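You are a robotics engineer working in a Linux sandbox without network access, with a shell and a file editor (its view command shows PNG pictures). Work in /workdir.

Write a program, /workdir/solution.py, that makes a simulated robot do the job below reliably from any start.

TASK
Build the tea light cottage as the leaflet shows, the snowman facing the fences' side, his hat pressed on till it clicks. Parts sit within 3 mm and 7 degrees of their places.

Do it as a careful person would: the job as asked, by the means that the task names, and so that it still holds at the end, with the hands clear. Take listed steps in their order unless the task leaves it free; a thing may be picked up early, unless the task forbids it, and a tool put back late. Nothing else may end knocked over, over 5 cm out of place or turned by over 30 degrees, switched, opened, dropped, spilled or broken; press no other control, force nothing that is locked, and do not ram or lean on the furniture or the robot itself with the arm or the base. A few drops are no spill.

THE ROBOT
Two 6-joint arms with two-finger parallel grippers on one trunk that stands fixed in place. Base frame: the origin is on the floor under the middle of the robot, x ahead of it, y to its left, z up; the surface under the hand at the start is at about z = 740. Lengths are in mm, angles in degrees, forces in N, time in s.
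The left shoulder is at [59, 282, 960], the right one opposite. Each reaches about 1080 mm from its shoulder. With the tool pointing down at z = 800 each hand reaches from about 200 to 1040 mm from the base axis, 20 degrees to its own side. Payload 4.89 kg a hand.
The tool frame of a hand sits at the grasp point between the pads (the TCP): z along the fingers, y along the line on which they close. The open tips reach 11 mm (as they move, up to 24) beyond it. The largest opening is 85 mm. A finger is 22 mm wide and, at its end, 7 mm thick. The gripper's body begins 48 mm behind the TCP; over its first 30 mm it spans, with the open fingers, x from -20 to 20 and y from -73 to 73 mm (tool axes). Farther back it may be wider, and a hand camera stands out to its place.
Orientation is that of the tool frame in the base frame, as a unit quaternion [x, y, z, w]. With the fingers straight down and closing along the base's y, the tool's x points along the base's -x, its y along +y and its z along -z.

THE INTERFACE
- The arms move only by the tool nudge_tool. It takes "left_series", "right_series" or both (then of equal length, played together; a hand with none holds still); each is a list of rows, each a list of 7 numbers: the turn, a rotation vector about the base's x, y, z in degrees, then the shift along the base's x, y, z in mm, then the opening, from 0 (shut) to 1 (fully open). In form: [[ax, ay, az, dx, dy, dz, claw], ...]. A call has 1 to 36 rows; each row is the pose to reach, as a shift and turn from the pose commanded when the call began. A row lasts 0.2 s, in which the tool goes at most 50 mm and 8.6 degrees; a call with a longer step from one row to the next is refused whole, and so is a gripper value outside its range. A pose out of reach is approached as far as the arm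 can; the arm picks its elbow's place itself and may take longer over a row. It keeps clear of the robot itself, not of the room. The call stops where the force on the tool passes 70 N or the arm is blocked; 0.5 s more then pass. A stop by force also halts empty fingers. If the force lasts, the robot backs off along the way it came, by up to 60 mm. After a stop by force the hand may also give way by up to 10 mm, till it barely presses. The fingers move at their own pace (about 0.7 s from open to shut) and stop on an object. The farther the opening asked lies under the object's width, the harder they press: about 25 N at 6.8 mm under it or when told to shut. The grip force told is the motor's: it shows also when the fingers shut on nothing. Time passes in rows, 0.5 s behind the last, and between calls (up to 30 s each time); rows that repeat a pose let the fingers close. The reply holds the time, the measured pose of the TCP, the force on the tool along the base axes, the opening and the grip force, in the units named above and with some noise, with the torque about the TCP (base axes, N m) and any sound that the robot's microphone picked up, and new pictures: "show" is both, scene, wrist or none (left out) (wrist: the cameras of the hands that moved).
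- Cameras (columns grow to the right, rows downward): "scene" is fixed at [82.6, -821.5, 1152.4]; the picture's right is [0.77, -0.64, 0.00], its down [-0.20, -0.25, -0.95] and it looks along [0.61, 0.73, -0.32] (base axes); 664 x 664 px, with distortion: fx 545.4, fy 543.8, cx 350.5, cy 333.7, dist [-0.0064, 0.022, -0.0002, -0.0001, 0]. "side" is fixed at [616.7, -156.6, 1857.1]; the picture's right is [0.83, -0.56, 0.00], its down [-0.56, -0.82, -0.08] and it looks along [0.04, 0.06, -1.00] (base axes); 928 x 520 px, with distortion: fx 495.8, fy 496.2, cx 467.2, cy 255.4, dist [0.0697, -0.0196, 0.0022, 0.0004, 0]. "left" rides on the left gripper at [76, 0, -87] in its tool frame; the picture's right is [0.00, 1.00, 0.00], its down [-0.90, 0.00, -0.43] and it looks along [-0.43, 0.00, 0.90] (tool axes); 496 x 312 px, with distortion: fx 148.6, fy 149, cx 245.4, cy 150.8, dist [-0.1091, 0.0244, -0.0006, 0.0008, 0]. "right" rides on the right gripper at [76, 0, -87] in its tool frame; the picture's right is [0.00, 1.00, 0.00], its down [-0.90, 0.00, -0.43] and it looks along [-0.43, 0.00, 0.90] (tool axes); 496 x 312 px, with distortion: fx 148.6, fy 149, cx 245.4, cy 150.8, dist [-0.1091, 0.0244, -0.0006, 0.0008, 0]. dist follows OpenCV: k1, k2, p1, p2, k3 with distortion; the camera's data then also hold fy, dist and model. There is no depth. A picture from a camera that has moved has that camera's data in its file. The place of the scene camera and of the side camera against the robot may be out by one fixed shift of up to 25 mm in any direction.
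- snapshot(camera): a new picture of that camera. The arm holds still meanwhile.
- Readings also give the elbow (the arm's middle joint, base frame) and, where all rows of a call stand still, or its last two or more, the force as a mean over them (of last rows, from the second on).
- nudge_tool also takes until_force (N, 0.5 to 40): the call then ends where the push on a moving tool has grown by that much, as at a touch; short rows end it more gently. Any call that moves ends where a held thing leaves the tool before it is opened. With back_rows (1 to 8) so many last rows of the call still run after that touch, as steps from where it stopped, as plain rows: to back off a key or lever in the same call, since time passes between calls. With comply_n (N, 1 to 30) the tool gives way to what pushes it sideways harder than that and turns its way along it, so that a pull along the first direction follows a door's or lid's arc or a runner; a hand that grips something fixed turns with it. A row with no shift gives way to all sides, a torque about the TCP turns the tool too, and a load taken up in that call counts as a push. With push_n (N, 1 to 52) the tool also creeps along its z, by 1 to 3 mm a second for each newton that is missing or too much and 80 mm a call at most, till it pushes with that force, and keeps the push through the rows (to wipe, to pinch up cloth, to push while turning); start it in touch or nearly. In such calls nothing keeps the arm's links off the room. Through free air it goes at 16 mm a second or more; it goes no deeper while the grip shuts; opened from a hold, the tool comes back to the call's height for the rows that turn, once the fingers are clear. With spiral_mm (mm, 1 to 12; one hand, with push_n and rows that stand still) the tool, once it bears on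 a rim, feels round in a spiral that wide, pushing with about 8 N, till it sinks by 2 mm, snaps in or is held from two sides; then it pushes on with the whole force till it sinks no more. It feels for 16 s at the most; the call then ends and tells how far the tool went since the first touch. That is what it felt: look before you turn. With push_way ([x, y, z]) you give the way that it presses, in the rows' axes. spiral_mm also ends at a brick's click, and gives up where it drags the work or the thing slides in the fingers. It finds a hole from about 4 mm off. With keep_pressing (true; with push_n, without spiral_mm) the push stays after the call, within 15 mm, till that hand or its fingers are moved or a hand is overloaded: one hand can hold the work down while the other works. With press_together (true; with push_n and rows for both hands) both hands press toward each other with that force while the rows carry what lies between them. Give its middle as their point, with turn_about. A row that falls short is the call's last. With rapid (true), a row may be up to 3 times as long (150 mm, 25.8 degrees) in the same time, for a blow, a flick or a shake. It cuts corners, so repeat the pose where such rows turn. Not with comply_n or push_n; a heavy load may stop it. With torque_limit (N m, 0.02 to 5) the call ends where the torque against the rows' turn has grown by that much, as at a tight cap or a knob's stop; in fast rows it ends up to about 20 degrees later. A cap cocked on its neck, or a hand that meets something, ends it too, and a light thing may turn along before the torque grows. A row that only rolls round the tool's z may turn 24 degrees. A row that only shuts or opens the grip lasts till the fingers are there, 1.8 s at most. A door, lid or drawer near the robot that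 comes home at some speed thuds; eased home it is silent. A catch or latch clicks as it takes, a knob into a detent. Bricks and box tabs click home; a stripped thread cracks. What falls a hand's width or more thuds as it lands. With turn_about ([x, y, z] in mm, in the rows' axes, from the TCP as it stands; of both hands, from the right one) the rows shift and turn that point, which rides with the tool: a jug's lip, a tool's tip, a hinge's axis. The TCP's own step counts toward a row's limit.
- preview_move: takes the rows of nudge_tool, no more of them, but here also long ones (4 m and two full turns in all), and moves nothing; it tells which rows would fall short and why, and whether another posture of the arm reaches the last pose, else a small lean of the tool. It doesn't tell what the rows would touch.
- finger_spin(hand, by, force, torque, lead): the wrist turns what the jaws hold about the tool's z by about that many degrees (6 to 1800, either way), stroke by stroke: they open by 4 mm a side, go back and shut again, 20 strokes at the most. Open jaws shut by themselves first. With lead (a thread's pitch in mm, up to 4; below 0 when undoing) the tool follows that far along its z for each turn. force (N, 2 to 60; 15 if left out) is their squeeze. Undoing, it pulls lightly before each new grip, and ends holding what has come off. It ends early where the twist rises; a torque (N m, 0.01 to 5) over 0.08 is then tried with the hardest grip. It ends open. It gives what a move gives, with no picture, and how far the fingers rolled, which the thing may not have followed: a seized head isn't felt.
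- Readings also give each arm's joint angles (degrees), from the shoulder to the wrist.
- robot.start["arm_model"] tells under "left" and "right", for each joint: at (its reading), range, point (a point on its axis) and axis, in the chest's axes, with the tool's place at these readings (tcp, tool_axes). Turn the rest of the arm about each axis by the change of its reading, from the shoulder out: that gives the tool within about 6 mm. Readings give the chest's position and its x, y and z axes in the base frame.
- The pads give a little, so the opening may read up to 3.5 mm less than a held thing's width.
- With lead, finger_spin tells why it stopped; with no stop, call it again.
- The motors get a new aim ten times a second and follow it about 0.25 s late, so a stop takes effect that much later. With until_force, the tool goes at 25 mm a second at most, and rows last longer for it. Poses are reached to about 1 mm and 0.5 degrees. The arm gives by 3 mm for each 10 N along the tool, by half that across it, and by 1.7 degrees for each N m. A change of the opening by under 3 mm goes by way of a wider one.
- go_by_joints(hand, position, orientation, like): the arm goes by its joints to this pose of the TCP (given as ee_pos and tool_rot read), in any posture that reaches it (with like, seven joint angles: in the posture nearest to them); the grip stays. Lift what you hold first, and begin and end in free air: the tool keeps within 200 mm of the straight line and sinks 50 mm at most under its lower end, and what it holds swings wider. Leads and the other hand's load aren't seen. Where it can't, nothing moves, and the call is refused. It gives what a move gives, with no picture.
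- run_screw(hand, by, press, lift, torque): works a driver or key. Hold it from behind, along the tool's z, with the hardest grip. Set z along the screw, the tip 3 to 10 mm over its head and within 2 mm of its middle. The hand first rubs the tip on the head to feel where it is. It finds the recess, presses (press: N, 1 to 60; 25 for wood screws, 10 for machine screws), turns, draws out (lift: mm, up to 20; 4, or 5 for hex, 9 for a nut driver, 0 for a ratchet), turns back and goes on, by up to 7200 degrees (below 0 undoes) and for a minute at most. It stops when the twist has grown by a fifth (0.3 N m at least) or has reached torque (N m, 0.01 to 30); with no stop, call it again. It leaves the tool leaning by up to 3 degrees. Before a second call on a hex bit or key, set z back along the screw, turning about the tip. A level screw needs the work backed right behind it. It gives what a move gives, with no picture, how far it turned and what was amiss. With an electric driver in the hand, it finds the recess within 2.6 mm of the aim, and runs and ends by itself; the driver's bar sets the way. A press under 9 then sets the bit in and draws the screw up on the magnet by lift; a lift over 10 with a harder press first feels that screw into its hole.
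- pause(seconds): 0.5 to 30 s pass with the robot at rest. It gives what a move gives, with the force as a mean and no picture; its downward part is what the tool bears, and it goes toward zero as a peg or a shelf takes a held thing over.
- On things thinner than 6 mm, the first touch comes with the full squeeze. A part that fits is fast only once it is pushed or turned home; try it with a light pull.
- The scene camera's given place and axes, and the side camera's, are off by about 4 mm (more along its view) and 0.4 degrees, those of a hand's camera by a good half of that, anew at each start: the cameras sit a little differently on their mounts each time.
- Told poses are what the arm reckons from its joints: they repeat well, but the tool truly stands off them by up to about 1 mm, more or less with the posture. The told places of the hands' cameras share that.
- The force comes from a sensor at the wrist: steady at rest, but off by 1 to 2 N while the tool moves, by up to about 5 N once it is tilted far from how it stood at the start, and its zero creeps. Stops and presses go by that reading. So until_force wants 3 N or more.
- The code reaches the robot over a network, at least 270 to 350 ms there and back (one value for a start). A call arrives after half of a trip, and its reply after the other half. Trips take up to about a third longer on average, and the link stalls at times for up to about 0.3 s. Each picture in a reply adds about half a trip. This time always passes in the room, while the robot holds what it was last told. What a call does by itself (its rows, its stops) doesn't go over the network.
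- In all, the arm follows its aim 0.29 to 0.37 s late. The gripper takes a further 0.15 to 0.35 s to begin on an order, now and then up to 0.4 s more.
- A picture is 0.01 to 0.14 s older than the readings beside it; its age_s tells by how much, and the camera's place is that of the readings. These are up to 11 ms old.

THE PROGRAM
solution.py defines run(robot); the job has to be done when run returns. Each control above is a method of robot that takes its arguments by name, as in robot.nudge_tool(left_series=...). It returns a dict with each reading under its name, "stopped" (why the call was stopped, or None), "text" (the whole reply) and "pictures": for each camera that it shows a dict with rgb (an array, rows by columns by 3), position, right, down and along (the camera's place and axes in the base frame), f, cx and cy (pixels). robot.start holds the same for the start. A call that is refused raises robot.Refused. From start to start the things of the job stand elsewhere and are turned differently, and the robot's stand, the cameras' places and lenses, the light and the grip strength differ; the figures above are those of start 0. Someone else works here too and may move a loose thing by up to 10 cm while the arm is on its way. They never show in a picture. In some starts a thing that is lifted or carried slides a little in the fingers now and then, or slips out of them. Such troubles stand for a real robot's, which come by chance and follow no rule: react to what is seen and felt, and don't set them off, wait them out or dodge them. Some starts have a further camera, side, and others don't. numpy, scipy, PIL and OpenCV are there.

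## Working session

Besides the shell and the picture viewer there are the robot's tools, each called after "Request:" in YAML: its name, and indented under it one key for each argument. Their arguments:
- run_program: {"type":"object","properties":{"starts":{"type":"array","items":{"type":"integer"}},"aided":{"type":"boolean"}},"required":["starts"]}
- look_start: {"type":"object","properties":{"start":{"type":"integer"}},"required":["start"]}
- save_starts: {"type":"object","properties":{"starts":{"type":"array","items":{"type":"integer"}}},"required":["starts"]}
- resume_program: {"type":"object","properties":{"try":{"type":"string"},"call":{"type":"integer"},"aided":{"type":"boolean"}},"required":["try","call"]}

Start 0 reads:
time: 0.0
left_ee_pos: [619.5, 281.5, 1049.0]
left_tool_rot: [0.0, 1.0, 0.0, 0.0]
left_contact_force: [0.0, 0.0, 0.0]
left_torque: [0.0, 0.0, 0.0]
left_width: 85.2
left_gripper_force: 0.0
left_joint angles: [0.5, 10.6, 0.0, 92.2, 102.8, 90.0, 0.5]
left_elbow: [138.1, 412.0, 1378.0]
right_ee_pos: [607.9, -263.3, 1000.1]
right_tool_rot: [0.0, 1.0, 0.0, 0.0]
right_contact_force: [0.0, 0.0, 0.0]
right_torque: [0.0, 0.0, 0.0]
right_width: 85.2
right_gripper_force: 0.1
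right_joint angles: [2.4, 11.6, 0.0, 98.4, 110.1, 90.0, 2.4]
right_elbow: [145.0, -408.9, 1376.1]
chest position: [0.0, -0.0, 960.0]
chest axes: [[1.0, 0.0, 0.0], [0.0, 1.0, 0.0], [0.0, 0.0, 1.0]]
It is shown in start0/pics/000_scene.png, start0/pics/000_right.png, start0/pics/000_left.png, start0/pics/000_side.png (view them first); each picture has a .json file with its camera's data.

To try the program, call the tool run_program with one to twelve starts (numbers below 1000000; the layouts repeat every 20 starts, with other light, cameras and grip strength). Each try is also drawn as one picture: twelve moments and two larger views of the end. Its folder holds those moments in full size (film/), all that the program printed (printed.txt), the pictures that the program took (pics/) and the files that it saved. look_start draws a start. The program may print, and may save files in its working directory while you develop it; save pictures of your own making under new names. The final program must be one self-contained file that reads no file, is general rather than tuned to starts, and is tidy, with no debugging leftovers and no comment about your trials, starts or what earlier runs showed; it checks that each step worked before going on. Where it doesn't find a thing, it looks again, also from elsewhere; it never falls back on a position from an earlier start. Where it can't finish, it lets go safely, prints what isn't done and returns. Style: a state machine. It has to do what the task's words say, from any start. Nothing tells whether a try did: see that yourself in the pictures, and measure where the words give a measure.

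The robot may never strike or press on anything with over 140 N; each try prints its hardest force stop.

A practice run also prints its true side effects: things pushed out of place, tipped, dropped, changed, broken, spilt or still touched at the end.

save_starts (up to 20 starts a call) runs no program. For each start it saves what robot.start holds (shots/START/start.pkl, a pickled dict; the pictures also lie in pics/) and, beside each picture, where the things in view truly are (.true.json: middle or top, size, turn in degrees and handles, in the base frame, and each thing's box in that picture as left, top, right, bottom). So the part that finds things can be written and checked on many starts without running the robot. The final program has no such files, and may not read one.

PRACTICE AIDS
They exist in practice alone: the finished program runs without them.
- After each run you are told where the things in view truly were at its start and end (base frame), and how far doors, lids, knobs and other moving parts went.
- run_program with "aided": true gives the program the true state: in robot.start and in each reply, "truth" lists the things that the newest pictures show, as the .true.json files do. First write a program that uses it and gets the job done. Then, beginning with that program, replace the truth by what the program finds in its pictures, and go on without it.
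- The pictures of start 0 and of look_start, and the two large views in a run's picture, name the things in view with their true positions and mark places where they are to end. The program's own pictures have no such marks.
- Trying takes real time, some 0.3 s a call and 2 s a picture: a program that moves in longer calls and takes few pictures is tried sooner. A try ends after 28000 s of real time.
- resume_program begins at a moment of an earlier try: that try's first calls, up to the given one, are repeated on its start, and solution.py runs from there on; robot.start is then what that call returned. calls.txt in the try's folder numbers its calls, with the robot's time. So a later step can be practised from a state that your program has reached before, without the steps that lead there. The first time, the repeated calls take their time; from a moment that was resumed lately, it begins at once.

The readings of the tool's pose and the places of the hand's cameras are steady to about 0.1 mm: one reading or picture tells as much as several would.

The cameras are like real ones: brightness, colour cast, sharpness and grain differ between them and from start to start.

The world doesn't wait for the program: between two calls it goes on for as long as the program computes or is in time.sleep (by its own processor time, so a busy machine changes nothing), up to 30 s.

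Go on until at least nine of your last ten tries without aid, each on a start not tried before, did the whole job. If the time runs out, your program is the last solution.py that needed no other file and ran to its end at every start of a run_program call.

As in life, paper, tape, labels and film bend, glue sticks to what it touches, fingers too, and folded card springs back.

```bash
cd /workdir; ls -laR . | head -50; for f in start0/pics/*.json; do echo $f; cat $f; echo; done; nproc; free -g; python3 -V; pip list 2>/dev/null
```

```text
.:
total 16
drwxr-xr-x  4 agent agent 4096 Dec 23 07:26 .
drwxr-xr-x 22 root  root  4096 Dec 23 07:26 ..
drwxr-xr-x  2 agent agent 4096 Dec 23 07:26 pics
drwxr-xr-x  3 agent agent 4096 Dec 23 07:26 start0

./pics:
total 8
drwxr-xr-x 2 agent agent 4096 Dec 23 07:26 .
drwxr-xr-x 4 agent agent 4096 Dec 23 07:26 ..

./start0:
total 12
drwxr-xr-x 3 agent agent 4096 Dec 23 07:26 .
drwxr-xr-x 4 agent agent 4096 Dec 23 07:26 ..
drwxr-xr-x 2 agent agent 4096 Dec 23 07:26 pics

./start0/pics:
total 1760
drwxr-xr-x 2 agent agent   4096 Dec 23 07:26 .
drwxr-xr-x 3 agent agent   4096 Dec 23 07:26 ..
-rw-r--r-- 1 agent agent    274 Jan  1  1970 000_left.json
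-rw-r--r-- 1 agent agent 227590 Jan  1  1970 000_left.png
-rw-r--r-- 1 agent agent    274 Jan  1  1970 000_right.json
-rw-r--r-- 1 agent agent 244712 Jan  1  1970 000_right.png
-rw-r--r-- 1 agent agent    275 Jan  1  1970 000_scene.json
-rw-r--r-- 1 agent agent 506853 Jan  1  1970 000_scene.png
-rw-r--r-- 1 agent agent    275 Jan  1  1970 000_side.json
-rw-r--r-- 1 agent agent 792013 Jan  1  1970 000_side.png
start0/pics/000_left.json
{"position": [544.4, 280.7, 1136.4], "right": [0.0004, 1.0, -0.0006], "down": [0.9034, -0.0001, 0.4288], "along": [0.4288, -0.0007, -0.9034], "f": 148.6, "cx": 245.4, "cy": 150.8, "fy": 149.0, "dist": [-0.1091, 0.0244, -0.0006, 0.0008, 0], "model": "radial", "age_s": 0.021}
start0/pics/000_right.json
{"position": [532.6, -263.9, 1087.2], "right": [0.0003, 1.0, -0.0004], "down": [0.9032, -0.0001, 0.4293], "along": [0.4293, -0.0005, -0.9032], "f": 148.6, "cx": 245.4, "cy": 150.8, "fy": 149.0, "dist": [-0.1091, 0.0244, -0.0006, 0.0008, 0], "model": "radial", "age_s": 0.04}
start0/pics/000_scene.json
{"position": [82.6, -821.5, 1152.4], "right": [0.7682, -0.6403, 0.0], "down": [-0.2046, -0.2454, -0.9476], "along": [0.6067, 0.7279, -0.3195], "f": 545.4, "cx": 350.5, "cy": 333.7, "fy": 543.8, "dist": [-0.0064, 0.022, -0.0002, -0.0001, 0], "model": "radial", "age_s": 0.036}
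start0/pics/000_side.json
{"position": [616.7, -156.6, 1857.1], "right": [0.8252, -0.5649, 0.0], "down": [-0.5633, -0.8228, -0.0758], "along": [0.0428, 0.0626, -0.9971], "f": 495.8, "cx": 467.2, "cy": 255.4, "fy": 496.2, "dist": [0.0697, -0.0196, 0.0022, 0.0004, 0], "model": "radial", "age_s": 0.046}
2
               total        used        free      shared  buff/cache   available
Mem:               3           0           3           0           0           3
Swap:              0           0           0
Python 3.13.15
```

View /workdir/start0/pics/000_scene.png

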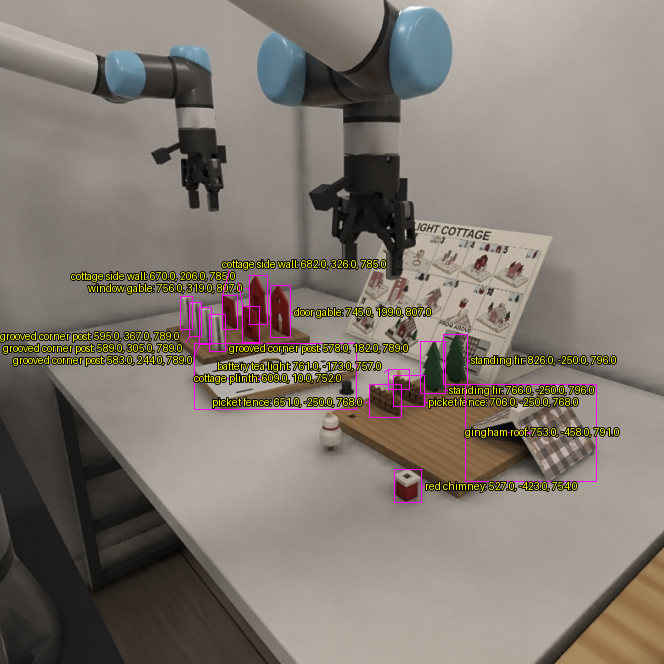

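View /workdir/start0/pics/000_right.png

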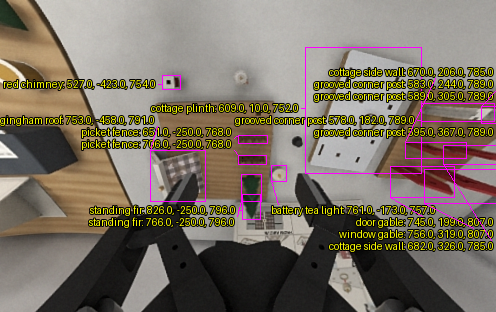

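View /workdir/start0/pics/000_left.png

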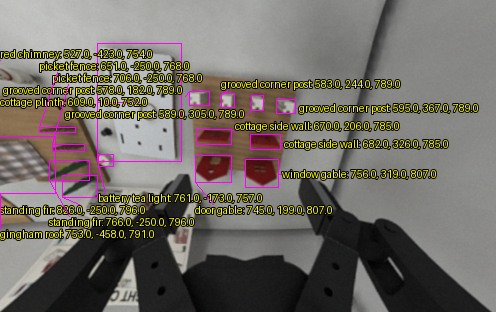

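View /workdir/start0/pics/000_side.png

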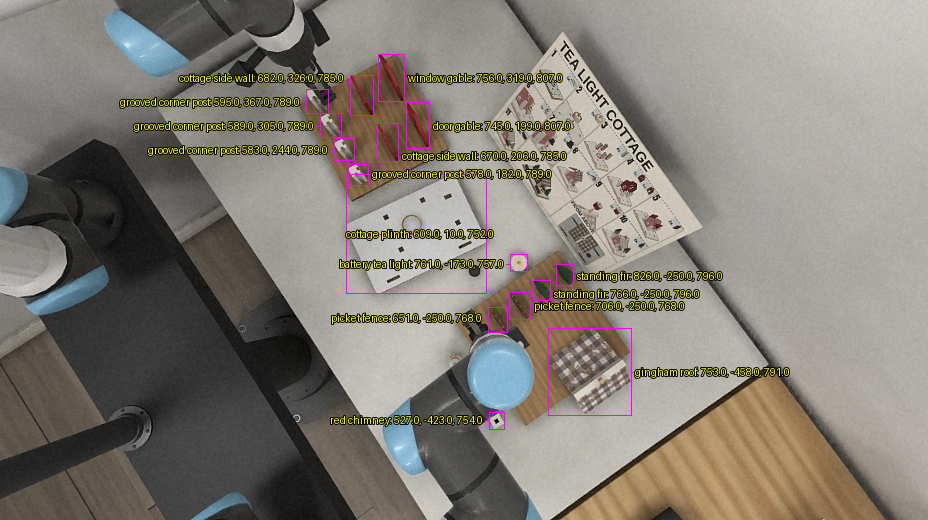

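Request:
save_starts:
  starts: [0,1,2,3,4,5,6,7,8,9,10,11,12,13,14,15,16,17,18,19]

```text
shots/0: start.pkl, pics/000_scene.true.json, pics/000_right.true.json, pics/000_left.true.json, pics/000_side.true.json
shots/1: start.pkl, pics/000_scene.true.json, pics/000_right.true.json, pics/000_left.true.json, pics/000_side.true.json
shots/2: start.pkl, pics/000_scene.true.json, pics/000_right.true.json, pics/000_left.true.json, pics/000_side.true.json
shots/3: start.pkl, pics/000_scene.true.json, pics/000_right.true.json, pics/000_left.true.json, pics/000_side.true.json
shots/4: start.pkl, pics/000_scene.true.json, pics/000_right.true.json, pics/000_left.true.json, pics/000_side.true.json
shots/5: start.pkl, pics/000_scene.true.json, pics/000_right.true.json, pics/000_left.true.json, pics/000_side.true.json
shots/6: start.pkl, pics/000_scene.true.json, pics/000_right.true.json, pics/000_left.true.json, pics/000_side.true.json
shots/7: start.pkl, pics/000_scene.true.json, pics/000_right.true.json, pics/000_left.true.json, pics/000_side.true.json
shots/8: start.pkl, pics/000_scene.true.json, pics/000_right.true.json, pics/000_left.true.json, pics/000_side.true.json
shots/9: start.pkl, pics/000_scene.true.json, pics/000_right.true.json, pics/000_left.true.json, pics/000_side.true.json
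shots/10: start.pkl, pics/000_scene.true.json, pics/000_right.true.json, pics/000_left.true.json, pics/000_side.true.json
shots/11: start.pkl, pics/000_scene.true.json, pics/000_right.true.json, pics/000_left.true.json, pics/000_side.true.json
shots/12: start.pkl, pics/000_scene.true.json, pics/000_right.true.json, pics/000_left.true.json, pics/000_side.true.json
shots/13: start.pkl, pics/000_scene.true.json, pics/000_right.true.json, pics/000_left.true.json, pics/000_side.true.json
shots/14: start.pkl, pics/000_scene.true.json, pics/000_right.true.json, pics/000_left.true.json, pics/000_side.true.json
shots/15: start.pkl, pics/000_scene.true.json, pics/000_right.true.json, pics/000_left.true.json, pics/000_side.true.json
shots/16: start.pkl, pics/000_scene.true.json, pics/000_right.true.json, pics/000_left.true.json, pics/000_side.true.json
shots/17: start.pkl, pics/000_scene.true.json, pics/000_right.true.json, pics/000_left.true.json, pics/000_side.true.json
shots/18: start.pkl, pics/000_scene.true.json, pics/000_right.true.json, pics/000_left.true.json, pics/000_side.true.json
shots/19: start.pkl, pics/000_scene.true.json, pics/000_right.true.json, pics/000_left.true.json, pics/000_side.true.json
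```

```bash
cd /workdir; ls -R shots | head -40; cat shots/0/pics/*side.true.json; python3 -c "
import numpy, scipy, cv2, PIL
print(numpy.__version__, scipy.__version__, cv2.__version__, PIL.__version__)
"; python3 -c "import matplotlib"; python3 -c "import numba"; python3 -c "import torch";python3 -c "import sklearn"; which gcc cc g++ clang
```

```text
shots:
0
1
10
11
12
13
14
15
16
17
18
19
2
3
4
5
6
7
8
9

shots/0:
pics
start.pkl

shots/0/pics:
000_left.json
000_left.png
000_left.true.json
000_right.json
000_right.png
000_right.true.json
000_scene.json
000_scene.png
000_scene.true.json
000_side.json
000_side.png
000_side.true.json

{"time_s": 0.0, "things": [{"name": "cottage plinth", "centre": [609.0, 10.0, 752.0], "size": [268.0, 170.0, 25.0], "yaw": -9.0, "tilt": 0, "foot_top_z": [740.0, 765.0], "box": [346, 174, 486, 293]}, {"name": "battery tea light", "centre": [761.0, -173.0, 757.0], "size": [38.0, 38.0, 34.0], "yaw": -177.0, "tilt": 0, "foot_top_z": [740.0, 774.0], "box": [510, 254, 527, 271]}, {"name": "grooved corner post", "centre": [595.0, 367.0, 789.0], "size": [20.0, 20.0, 86.0], "yaw": -95.0, "tilt": 0, "foot_top_z": [746.0, 832.0], "box": [306, 89, 328, 113]}, {"name": "grooved corner post", "centre": [589.0, 305.0, 789.0], "size": [20.0, 20.0, 86.0], "yaw": -95.0, "tilt": 0, "foot_top_z": [746.0, 832.0], "box": [320, 113, 341, 137]}, {"name": "grooved corner post", "centre": [583.0, 244.0, 789.0], "size": [20.0, 20.0, 86.0], "yaw": -95.0, "tilt": 0, "foot_top_z": [746.0, 832.0], "box": [334, 138, 354, 160]}, {"name": "grooved corner post", "centre": [578.0, 182.0, 789.0], "size": [20.0, 20.0, 86.0], "yaw": -95.0, "tilt": 0, "foot_top_z": [746.0, 832.0], "box": [348, 164, 368, 185]}, {"name": "door gable", "centre": [745.0, 199.0, 807.0], "size": [78.0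, 6.0, 122.0], "yaw": -95.0, "tilt": 0, "foot_top_z": [746.0, 868.0], "box": [406, 102, 429, 148]}, {"name": "window gable", "centre": [756.0, 319.0, 807.0], "size": [78.0, 6.0, 122.0], "yaw": -95.0, "tilt": 0, "foot_top_z": [746.0, 868.0], "box": [378, 54, 404, 101]}, {"name": "cottage side wall", "centre": [670.0, 206.0, 785.0], "size": [68.0, 6.0, 78.0], "yaw": -95.0, "tilt": 0, "foot_top_z": [746.0, 824.0], "box": [377, 123, 398, 161]}, {"name": "standing fir", "centre": [826.0, -250.0, 796.0], "size": [52.0, 8.0, 101.0], "yaw": -90.0, "tilt": 0, "foot_top_z": [746.0, 847.0], "box": [556, 264, 573, 285]}, {"name": "picket fence", "centre": [706.0, -250.0, 768.0], "size": [66.0, 6.0, 45.0], "yaw": -90.0, "tilt": 0, "foot_top_z": [746.0, 791.0], "box": [509, 292, 530, 319]}, {"name": "cottage side wall", "centre": [682.0, 326.0, 785.0], "size": [68.0, 6.0, 78.0], "yaw": -95.0, "tilt": 0, "foot_top_z": [746.0, 824.0], "box": [350, 75, 373, 115]}, {"name": "standing fir", "centre": [766.0, -250.0, 796.0], "size": [52.0, 8.0, 101.0], "yaw": -90.0, "tilt": 0, "foot_top_z": [746.0, 847.0], "box": [533, 280, 550, 300]}, {"name": "picket fence", "centre": [651.0, -250.0, 768.0], "size": [66.0, 6.0, 45.0], "yaw": -90.0, "tilt": 0, "foot_top_z": [746.0, 791.0], "box": [488, 307, 507, 332]}, {"name": "gingham roof", "centre": [753.0, -458.0, 791.0], "size": [144.0, 124.0, 87.0], "yaw": -89.0, "tilt": 7, "foot_top_z": [740.0, 843.0], "box": [548, 328, 631, 415]}, {"name": "red chimney", "centre": [527.0, -423.0, 754.0], "size": [24.0, 24.0, 29.0], "yaw": 86.0, "tilt": 0, "foot_top_z": [740.0, 769.0], "box": [489, 412, 504, 429]}]}2.3.5 1.16.1 4.12.0 12.3.0Traceback (most recent call last):
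  File "<string>", line 1, in <module>
    import matplotlib
ModuleNotFoundError: No module named 'matplotlib'
Traceback (most recent call last):
  File "<string>", line 1, in <module>
    import numba
ModuleNotFoundError: No module named 'numba'
Traceback (most recent call last):
  File "<string>", line 1, in <module>
    import torch
ModuleNotFoundError: No module named 'torch'
Traceback (most recent call last):
  File "<string>", line 1, in <module>
    import sklearn
ModuleNotFoundError: No module named 'sklearn'
which: no gcc in (/usr/local/sbin:/usr/local/bin:/usr/sbin:/usr/bin:/sbin:/bin)
which: no cc in (/usr/local/sbin:/usr/local/bin:/usr/sbin:/usr/bin:/sbin:/bin)
which: no g++ in (/usr/local/sbin:/usr/local/bin:/usr/sbin:/usr/bin:/sbin:/bin)
which: no clang in (/usr/local/sbin:/usr/local/bin:/usr/sbin:/usr/bin:/sbin:/bin)
```

```bash
cd /workdir; cat > show_truth.py <<'E'
import json,glob,sys
for s in map(int,sys.argv[1:]):
    seen={}
    for f in glob.glob(f'shots/{s}/pics/*.true.json'):
        for t in json.load(open(f))['things']:
            seen[(t['name'],tuple(t['centre']))]=t
    print('start',s)
    for k in sorted(seen):
        t=seen[k]; print('  ',{a:b for a,b in t.items() if a!='box'})
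E
python3 show_truth.py 0 1 2; python3 -c "
import pickle
d=pickle.load(open('shots/0/start.pkl','rb'))
for k,v in d.items():
    if k=='pictures':
        for c,p in v.items(): print(c,{a:(b if a!='rgb' else b.shape) for a,b in p.items()})
    else: print(k,v)
"
```

```text
start 0
   {'name': 'battery tea light', 'centre': [761.0, -173.0, 757.0], 'size': [38.0, 38.0, 34.0], 'yaw': -177.0, 'tilt': 0, 'foot_top_z': [740.0, 774.0]}
   {'name': 'cottage plinth', 'centre': [609.0, 10.0, 752.0], 'size': [268.0, 170.0, 25.0], 'yaw': -9.0, 'tilt': 0, 'foot_top_z': [740.0, 765.0]}
   {'name': 'cottage side wall', 'centre': [670.0, 206.0, 785.0], 'size': [68.0, 6.0, 78.0], 'yaw': -95.0, 'tilt': 0, 'foot_top_z': [746.0, 824.0]}
   {'name': 'cottage side wall', 'centre': [682.0, 326.0, 785.0], 'size': [68.0, 6.0, 78.0], 'yaw': -95.0, 'tilt': 0, 'foot_top_z': [746.0, 824.0]}
   {'name': 'door gable', 'centre': [745.0, 199.0, 807.0], 'size': [78.0, 6.0, 122.0], 'yaw': -95.0, 'tilt': 0, 'foot_top_z': [746.0, 868.0]}
   {'name': 'gingham roof', 'centre': [753.0, -458.0, 791.0], 'size': [144.0, 124.0, 87.0], 'yaw': -89.0, 'tilt': 7, 'foot_top_z': [740.0, 843.0]}
   {'name': 'grooved corner post', 'centre': [578.0, 182.0, 789.0], 'size': [20.0, 20.0, 86.0], 'yaw': -95.0, 'tilt': 0, 'foot_top_z': [746.0, 832.0]}
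   {'name': 'grooved corner post', 'centre': [583.0, 244.0, 789.0], 'size': [20.0, 20.0, 86.0], 'yaw': -95.0, 'tilt': 0, 'foot_top_z': [746.0, 832.0]}
   {'name': 'grooved corner post', 'centre': [589.0, 305.0, 789.0], 'size': [20.0, 20.0, 86.0], 'yaw': -95.0, 'tilt': 0, 'foot_top_z': [746.0, 832.0]}
   {'name': 'grooved corner post', 'centre': [595.0, 367.0, 789.0], 'size': [20.0, 20.0, 86.0], 'yaw': -95.0, 'tilt': 0, 'foot_top_z': [746.0, 832.0]}
   {'name': 'picket fence', 'centre': [651.0, -250.0, 768.0], 'size': [66.0, 6.0, 45.0], 'yaw': -90.0, 'tilt': 0, 'foot_top_z': [746.0, 791.0]}
   {'name': 'picket fence', 'centre': [706.0, -250.0, 768.0], 'size': [66.0, 6.0, 45.0], 'yaw': -90.0, 'tilt': 0, 'foot_top_z': [746.0, 791.0]}
   {'name': 'red chimney', 'centre': [527.0, -423.0, 754.0], 'size': [24.0, 24.0, 29.0], 'yaw': 86.0, 'tilt': 0, 'foot_top_z': [740.0, 769.0]}
   {'name': 'standing fir', 'centre': [766.0, -250.0, 796.0], 'size': [52.0, 8.0, 101.0], 'yaw': -90.0, 'tilt': 0, 'foot_top_z': [746.0, 847.0]}
   {'name': 'standing fir', 'centre': [826.0, -250.0, 796.0], 'size': [52.0, 8.0, 101.0], 'yaw': -90.0, 'tilt': 0, 'foot_top_z': [746.0, 847.0]}
   {'name': 'window gable', 'centre': [756.0, 319.0, 807.0], 'size': [78.0, 6.0, 122.0], 'yaw': -95.0, 'tilt': 0, 'foot_top_z': [746.0, 868.0]}
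start 1
   {'name': 'battery tea light', 'centre': [668.0, -257.0, 773.0], 'size': [38.0, 38.0, 34.0], 'yaw': -102.0, 'tilt': 0, 'foot_top_z': [756.0, 790.0]}
   {'name': 'cottage plinth', 'centre': [719.0, 62.0, 752.0], 'size': [268.0, 170.0, 25.0], 'yaw': -92.0, 'tilt': 0, 'foot_top_z': [740.0, 765.0]}
   {'name': 'cottage side wall', 'centre': [680.0, 313.0, 785.0], 'size': [68.0, 6.0, 78.0], 'yaw': -90.0, 'tilt': 0, 'foot_top_z': [746.0, 824.0]}
   {'name': 'cottage side wall', 'centre': [681.0, 433.0, 785.0], 'size': [68.0, 6.0, 78.0], 'yaw': -90.0, 'tilt': 0, 'foot_top_z': [746.0, 824.0]}
   {'name': 'door gable', 'centre': [755.0, 313.0, 807.0], 'size': [78.0, 6.0, 122.0], 'yaw': -90.0, 'tilt': 0, 'foot_top_z': [746.0, 868.0]}
   {'name': 'gingham roof', 'centre': [668.0, -420.0, 791.0], 'size': [144.0, 124.0, 87.0], 'yaw': -92.0, 'tilt': 7, 'foot_top_z': [740.0, 843.0]}
   {'name': 'grooved corner post', 'centre': [590.0, 280.0, 789.0], 'size': [20.0, 20.0, 86.0], 'yaw': -90.0, 'tilt': 0, 'foot_top_z': [746.0, 832.0]}
   {'name': 'grooved corner post', 'centre': [590.0, 342.0, 789.0], 'size': [20.0, 20.0, 86.0], 'yaw': -90.0, 'tilt': 0, 'foot_top_z': [746.0, 832.0]}
   {'name': 'grooved corner post', 'centre': [591.0, 404.0, 789.0], 'size': [20.0, 20.0, 86.0], 'yaw': -90.0, 'tilt': 0, 'foot_top_z': [746.0, 832.0]}
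   {'name': 'grooved corner post', 'centre': [591.0, 466.0, 789.0], 'size': [20.0, 20.0, 86.0], 'yaw': -90.0, 'tilt': 0, 'foot_top_z': [746.0, 832.0]}
   {'name': 'picket fence', 'centre': [651.0, -150.0, 768.0], 'size': [66.0, 6.0, 45.0], 'yaw': -90.0, 'tilt': 0, 'foot_top_z': [746.0, 791.0]}
   {'name': 'picket fence', 'centre': [706.0, -150.0, 768.0], 'size': [66.0, 6.0, 45.0], 'yaw': -90.0, 'tilt': 0, 'foot_top_z': [746.0, 791.0]}
   {'name': 'red chimney', 'centre': [547.0, -184.0, 754.0], 'size': [24.0, 24.0, 29.0], 'yaw': -63.0, 'tilt': 0, 'foot_top_z': [740.0, 769.0]}
   {'name': 'standing fir', 'centre': [766.0, -150.0, 796.0], 'size': [52.0, 8.0, 101.0], 'yaw': -90.0, 'tilt': 0, 'foot_top_z': [746.0, 847.0]}
   {'name': 'standing fir', 'centre': [826.0, -150.0, 796.0], 'size': [52.0, 8.0, 101.0], 'yaw': -90.0, 'tilt': 0, 'foot_top_z': [746.0, 847.0]}
   {'name': 'window gable', 'centre': [756.0, 433.0, 807.0], 'size': [78.0, 6.0, 122.0], 'yaw': -90.0, 'tilt': 0, 'foot_top_z': [746.0, 868.0]}
start 2
   {'name': 'battery tea light', 'centre': [615.0, -378.0, 773.0], 'size': [38.0, 38.0, 34.0], 'yaw': 45.0, 'tilt': 0, 'foot_top_z': [756.0, 790.0]}
   {'name': 'cottage plinth', 'centre': [705.0, -36.0, 752.0], 'size': [268.0, 170.0, 25.0], 'yaw': -89.0, 'tilt': 0, 'foot_top_z': [740.0, 765.0]}
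   {'name': 'cottage side wall', 'centre': [616.0, 338.0, 785.0], 'size': [68.0, 6.0, 78.0], 'yaw': -77.0, 'tilt': 0, 'foot_top_z': [746.0, 824.0]}
   {'name': 'cottage side wall', 'centre': [642.0, 221.0, 785.0], 'size': [68.0, 6.0, 78.0], 'yaw': -77.0, 'tilt': 0, 'foot_top_z': [746.0, 824.0]}
   {'name': 'door gable', 'centre': [716.0, 238.0, 807.0], 'size': [78.0, 6.0, 122.0], 'yaw': -77.0, 'tilt': 0, 'foot_top_z': [746.0, 868.0]}
   {'name': 'gingham roof', 'centre': [820.0, -405.0, 791.0], 'size': [144.0, 124.0, 87.0], 'yaw': 49.0, 'tilt': 7, 'foot_top_z': [740.0, 843.0]}
   {'name': 'grooved corner post', 'centre': [521.0, 351.0, 789.0], 'size': [20.0, 20.0, 86.0], 'yaw': -77.0, 'tilt': 0, 'foot_top_z': [746.0, 832.0]}
   {'name': 'grooved corner post', 'centre': [535.0, 290.0, 789.0], 'size': [20.0, 20.0, 86.0], 'yaw': -77.0, 'tilt': 0, 'foot_top_z': [746.0, 832.0]}
   {'name': 'grooved corner post', 'centre': [548.0, 230.0, 789.0], 'size': [20.0, 20.0, 86.0], 'yaw': -77.0, 'tilt': 0, 'foot_top_z': [746.0, 832.0]}
   {'name': 'grooved corner post', 'centre': [562.0, 169.0, 789.0], 'size': [20.0, 20.0, 86.0], 'yaw': -77.0, 'tilt': 0, 'foot_top_z': [746.0, 832.0]}
   {'name': 'picket fence', 'centre': [601.0, -250.0, 768.0], 'size': [66.0, 6.0, 45.0], 'yaw': -90.0, 'tilt': 0, 'foot_top_z': [746.0, 791.0]}
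   {'name': 'picket fence', 'centre': [656.0, -250.0, 768.0], 'size': [66.0, 6.0, 45.0], 'yaw': -90.0, 'tilt': 0, 'foot_top_z': [746.0, 791.0]}
   {'name': 'red chimney', 'centre': [472.0, -125.0, 754.0], 'size': [24.0, 24.0, 29.0], 'yaw': 48.0, 'tilt': 0, 'foot_top_z': [740.0, 769.0]}
   {'name': 'standing fir', 'centre': [716.0, -250.0, 796.0], 'size': [52.0, 8.0, 101.0], 'yaw': -90.0, 'tilt': 0, 'foot_top_z': [746.0, 847.0]}
   {'name': 'standing fir', 'centre': [776.0, -250.0, 796.0], 'size': [52.0, 8.0, 101.0], 'yaw': -90.0, 'tilt': 0, 'foot_top_z': [746.0, 847.0]}
   {'name': 'window gable', 'centre': [689.0, 355.0, 807.0], 'size': [78.0, 6.0, 122.0], 'yaw': -77.0, 'tilt': 0, 'foot_top_z': [746.0, 868.0]}
stopped None
text time: 0.0
left_ee_pos: [619.5, 281.5, 1049.0]
left_tool_rot: [0.0, 1.0, 0.0, 0.0]
left_contact_force: [0.0, 0.0, 0.0]
left_torque: [0.0, 0.0, 0.0]
left_width: 85.2
left_gripper_force: 0.0
left_joint angles: [0.5, 10.6, 0.0, 92.2, 102.8, 90.0, 0.5]
left_elbow: [138.1, 412.0, 1378.0]
right_ee_pos: [607.9, -263.3, 1000.1]
right_tool_rot: [0.0, 1.0, 0.0, 0.0]
right_contact_force: [0.0, 0.0, 0.0]
right_torque: [0.0, 0.0, 0.0]
right_width: 85.2
right_gripper_force: 0.1
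right_joint angles: [2.4, 11.6, 0.0, 98.4, 110.1, 90.0, 2.4]
right_elbow: [145.0, -408.9, 1376.1]
chest position: [0.0, -0.0, 960.0]
chest axes: [[1.0, 0.0, 0.0], [0.0, 1.0, 0.0], [0.0, 0.0, 1.0]]
time 0.0
left_ee_pos [619.5, 281.5, 1049.0]
left_tool_rot [0.0, 1.0, 0.0, 0.0]
left_contact_force [0.0, 0.0, 0.0]
left_torque [0.0, 0.0, 0.0]
left_width 85.2
left_gripper_force 0.0
left_joint angles [0.5, 10.6, 0.0, 92.2, 102.8, 90.0, 0.5]
left_elbow [138.1, 412.0, 1378.0]
right_ee_pos [607.9, -263.3, 1000.1]
right_tool_rot [0.0, 1.0, 0.0, 0.0]
right_contact_force [0.0, 0.0, 0.0]
right_torque [0.0, 0.0, 0.0]
right_width 85.2
right_gripper_force 0.1
right_joint angles [2.4, 11.6, 0.0, 98.4, 110.1, 90.0, 2.4]
right_elbow [145.0, -408.9, 1376.1]
chest position [0.0, -0.0, 960.0]
chest axes [[1.0, 0.0, 0.0], [0.0, 1.0, 0.0], [0.0, 0.0, 1.0]]
scene {'position': array([  82.6, -821.5, 1152.4]), 'right': array([ 0.7682, -0.6403,  0.    ]), 'down': array([-0.2046, -0.2454, -0.9476]), 'along': array([ 0.6067,  0.7279, -0.3195]), 'f': 545.4, 'cx': 350.5, 'cy': 333.7, 'fy': 543.8, 'dist': array([-0.0064,  0.022 , -0.0002, -0.0001,  0.    ]), 'model': 'radial', 'age_s': 0.036, 'rgb': (664, 664, 3)}
right {'position': array([ 532.6, -263.9, 1087.2]), 'right': array([ 3.e-04,  1.e+00, -4.e-04]), 'down': array([ 9.032e-01, -1.000e-04,  4.293e-01]), 'along': array([ 4.293e-01, -5.000e-04, -9.032e-01]), 'f': 148.6, 'cx': 245.4, 'cy': 150.8, 'fy': 149.0, 'dist': array([-0.1091,  0.0244, -0.0006,  0.0008,  0.    ]), 'model': 'radial', 'age_s': 0.04, 'rgb': (312, 496, 3)}
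left {'position': array([ 544.4,  280.7, 1136.4]), 'right': array([ 4.e-04,  1.e+00, -6.e-04]), 'down': array([ 9.034e-01, -1.000e-04,  4.288e-01]), 'along': array([ 4.288e-01, -7.000e-04, -9.034e-01]), 'f': 148.6, 'cx': 245.4, 'cy': 150.8, 'fy': 149.0, 'dist': array([-0.1091,  0.0244, -0.0006,  0.0008,  0.    ]), 'model': 'radial', 'age_s': 0.021, 'rgb': (312, 496, 3)}
side {'position': array([ 616.7, -156.6, 1857.1]), 'right': array([ 0.8252, -0.5649,  0.    ]), 'down': array([-0.5633, -0.8228, -0.0758]), 'along': array([ 0.0428,  0.0626, -0.9971]), 'f': 495.8, 'cx': 467.2, 'cy': 255.4, 'fy': 496.2, 'dist': array([ 0.0697, -0.0196,  0.0022,  0.0004,  0.    ]), 'model': 'radial', 'age_s': 0.046, 'rgb': (520, 928, 3)}
arm_model {'left': {'at': [0.45, 10.63, 0.0, 92.18, 102.81, 89.98, 0.46], 'range': [[-170.0, 170.0], [-95.0, 112.0], [0.0, 0.0], [2.0, 164.0], [-66.0, 273.0], [-170.0, 170.0], [-175.0, 175.0]], 'point': [[60.0, 420.0, 0.0], [58.9, 282.0, 0.0], [58.9, 282.0, 0.0], [138.3, 412.4, 417.7], [520.6, 409.4, 330.8], [519.6, 282.4, 330.8], [619.6, 281.5, 230.8]], 'axis': [[0.0, 0.0, -1.0], [0.0079, 1.0, 0.0], [0.0, 0.0, 0.0], [0.0079, 1.0, 0.0], [-0.0079, -1.0, 0.0], [1.0, -0.0079, 0.0001], [0.0, 0.0004, 1.0]], 'slides': [False, False, False, False, False, False, False], 'tcp': [619.6, 281.5, 88.8], 'tool_axes': [[-1.0, -0.0001, 0.0], [-0.0001, 1.0, -0.0004], [0.0, -0.0004, -1.0]]}, 'right': {'at': [2.37, 11.61, 0.0, 98.42, 110.06, 90.01, 2.36], 'range': [[-170.0, 170.0], [-95.0, 112.0], [0.0, 0.0], [2.0, 164.0], [-66.0, 273.0], [-170.0, 170.0], [-175.0, 175.0]], 'point': [[60.0, -420.0, 0.0], [54.3, -282.1, 0.0], [54.3, -282.1, 0.0], [145.2, -409.5, 416.3], [513.2, -394.3, 282.0], [507.9, -267.4, 282.0], [607.9, -263.3, 182.1]], 'axis': [[0.0, 0.0, 1.0], [-0.0413,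 0.9991, 0.0], [0.0, 0.0, 0.0], [-0.0413, 0.9991, 0.0], [0.0413, -0.9991, 0.0], [-0.9991, -0.0413, -0.0005], [0.0005, -0.0001, -1.0]], 'slides': [False, False, False, False, False, False, False], 'tcp': [608.0, -263.3, 40.1], 'tool_axes': [[-1.0, -0.0002, -0.0005], [-0.0002, 1.0, -0.0001], [0.0005, -0.0001, -1.0]]}}
```

```bash
cd /workdir; python3 -c "
from PIL import Image
ims=[Image.open(f'shots/{s}/pics/000_side.png') for s in range(20)]
print([i.size for i in ims])
W=Image.new('RGB',(928*2,520*3))
for k in range(6): W.paste(ims[k].resize((928,520)),((k%2)*928,(k//2)*520))
W.save('pics/sides0.png')
ims=[Image.open(f'shots/{s}/pics/000_scene.png') for s in range(20)]
print([i.size for i in ims])
W=Image.new('RGB',(664*3,664*2))
for k in range(6): W.paste(ims[k].resize((664,664)),((k%3)*664,(k//3)*664))
W.save('pics/scenes0.png')
"
```

```text
[(928, 520), (928, 520), (928, 520), (928, 520), (928, 520), (928, 520), (928, 520), (928, 520), (928, 520), (928, 520), (928, 520), (928, 520), (928, 520), (928, 520), (928, 520), (928, 520), (928, 520), (928, 520), (928, 520), (928, 520)]
[(664, 664), (664, 664), (664, 664), (664, 664), (664, 664), (664, 664), (664, 664), (664, 664), (664, 664), (664, 664), (664, 664), (664, 664), (664, 664), (664, 664), (664, 664), (664, 664), (664, 664), (664, 664), (664, 664), (664, 664)]
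```

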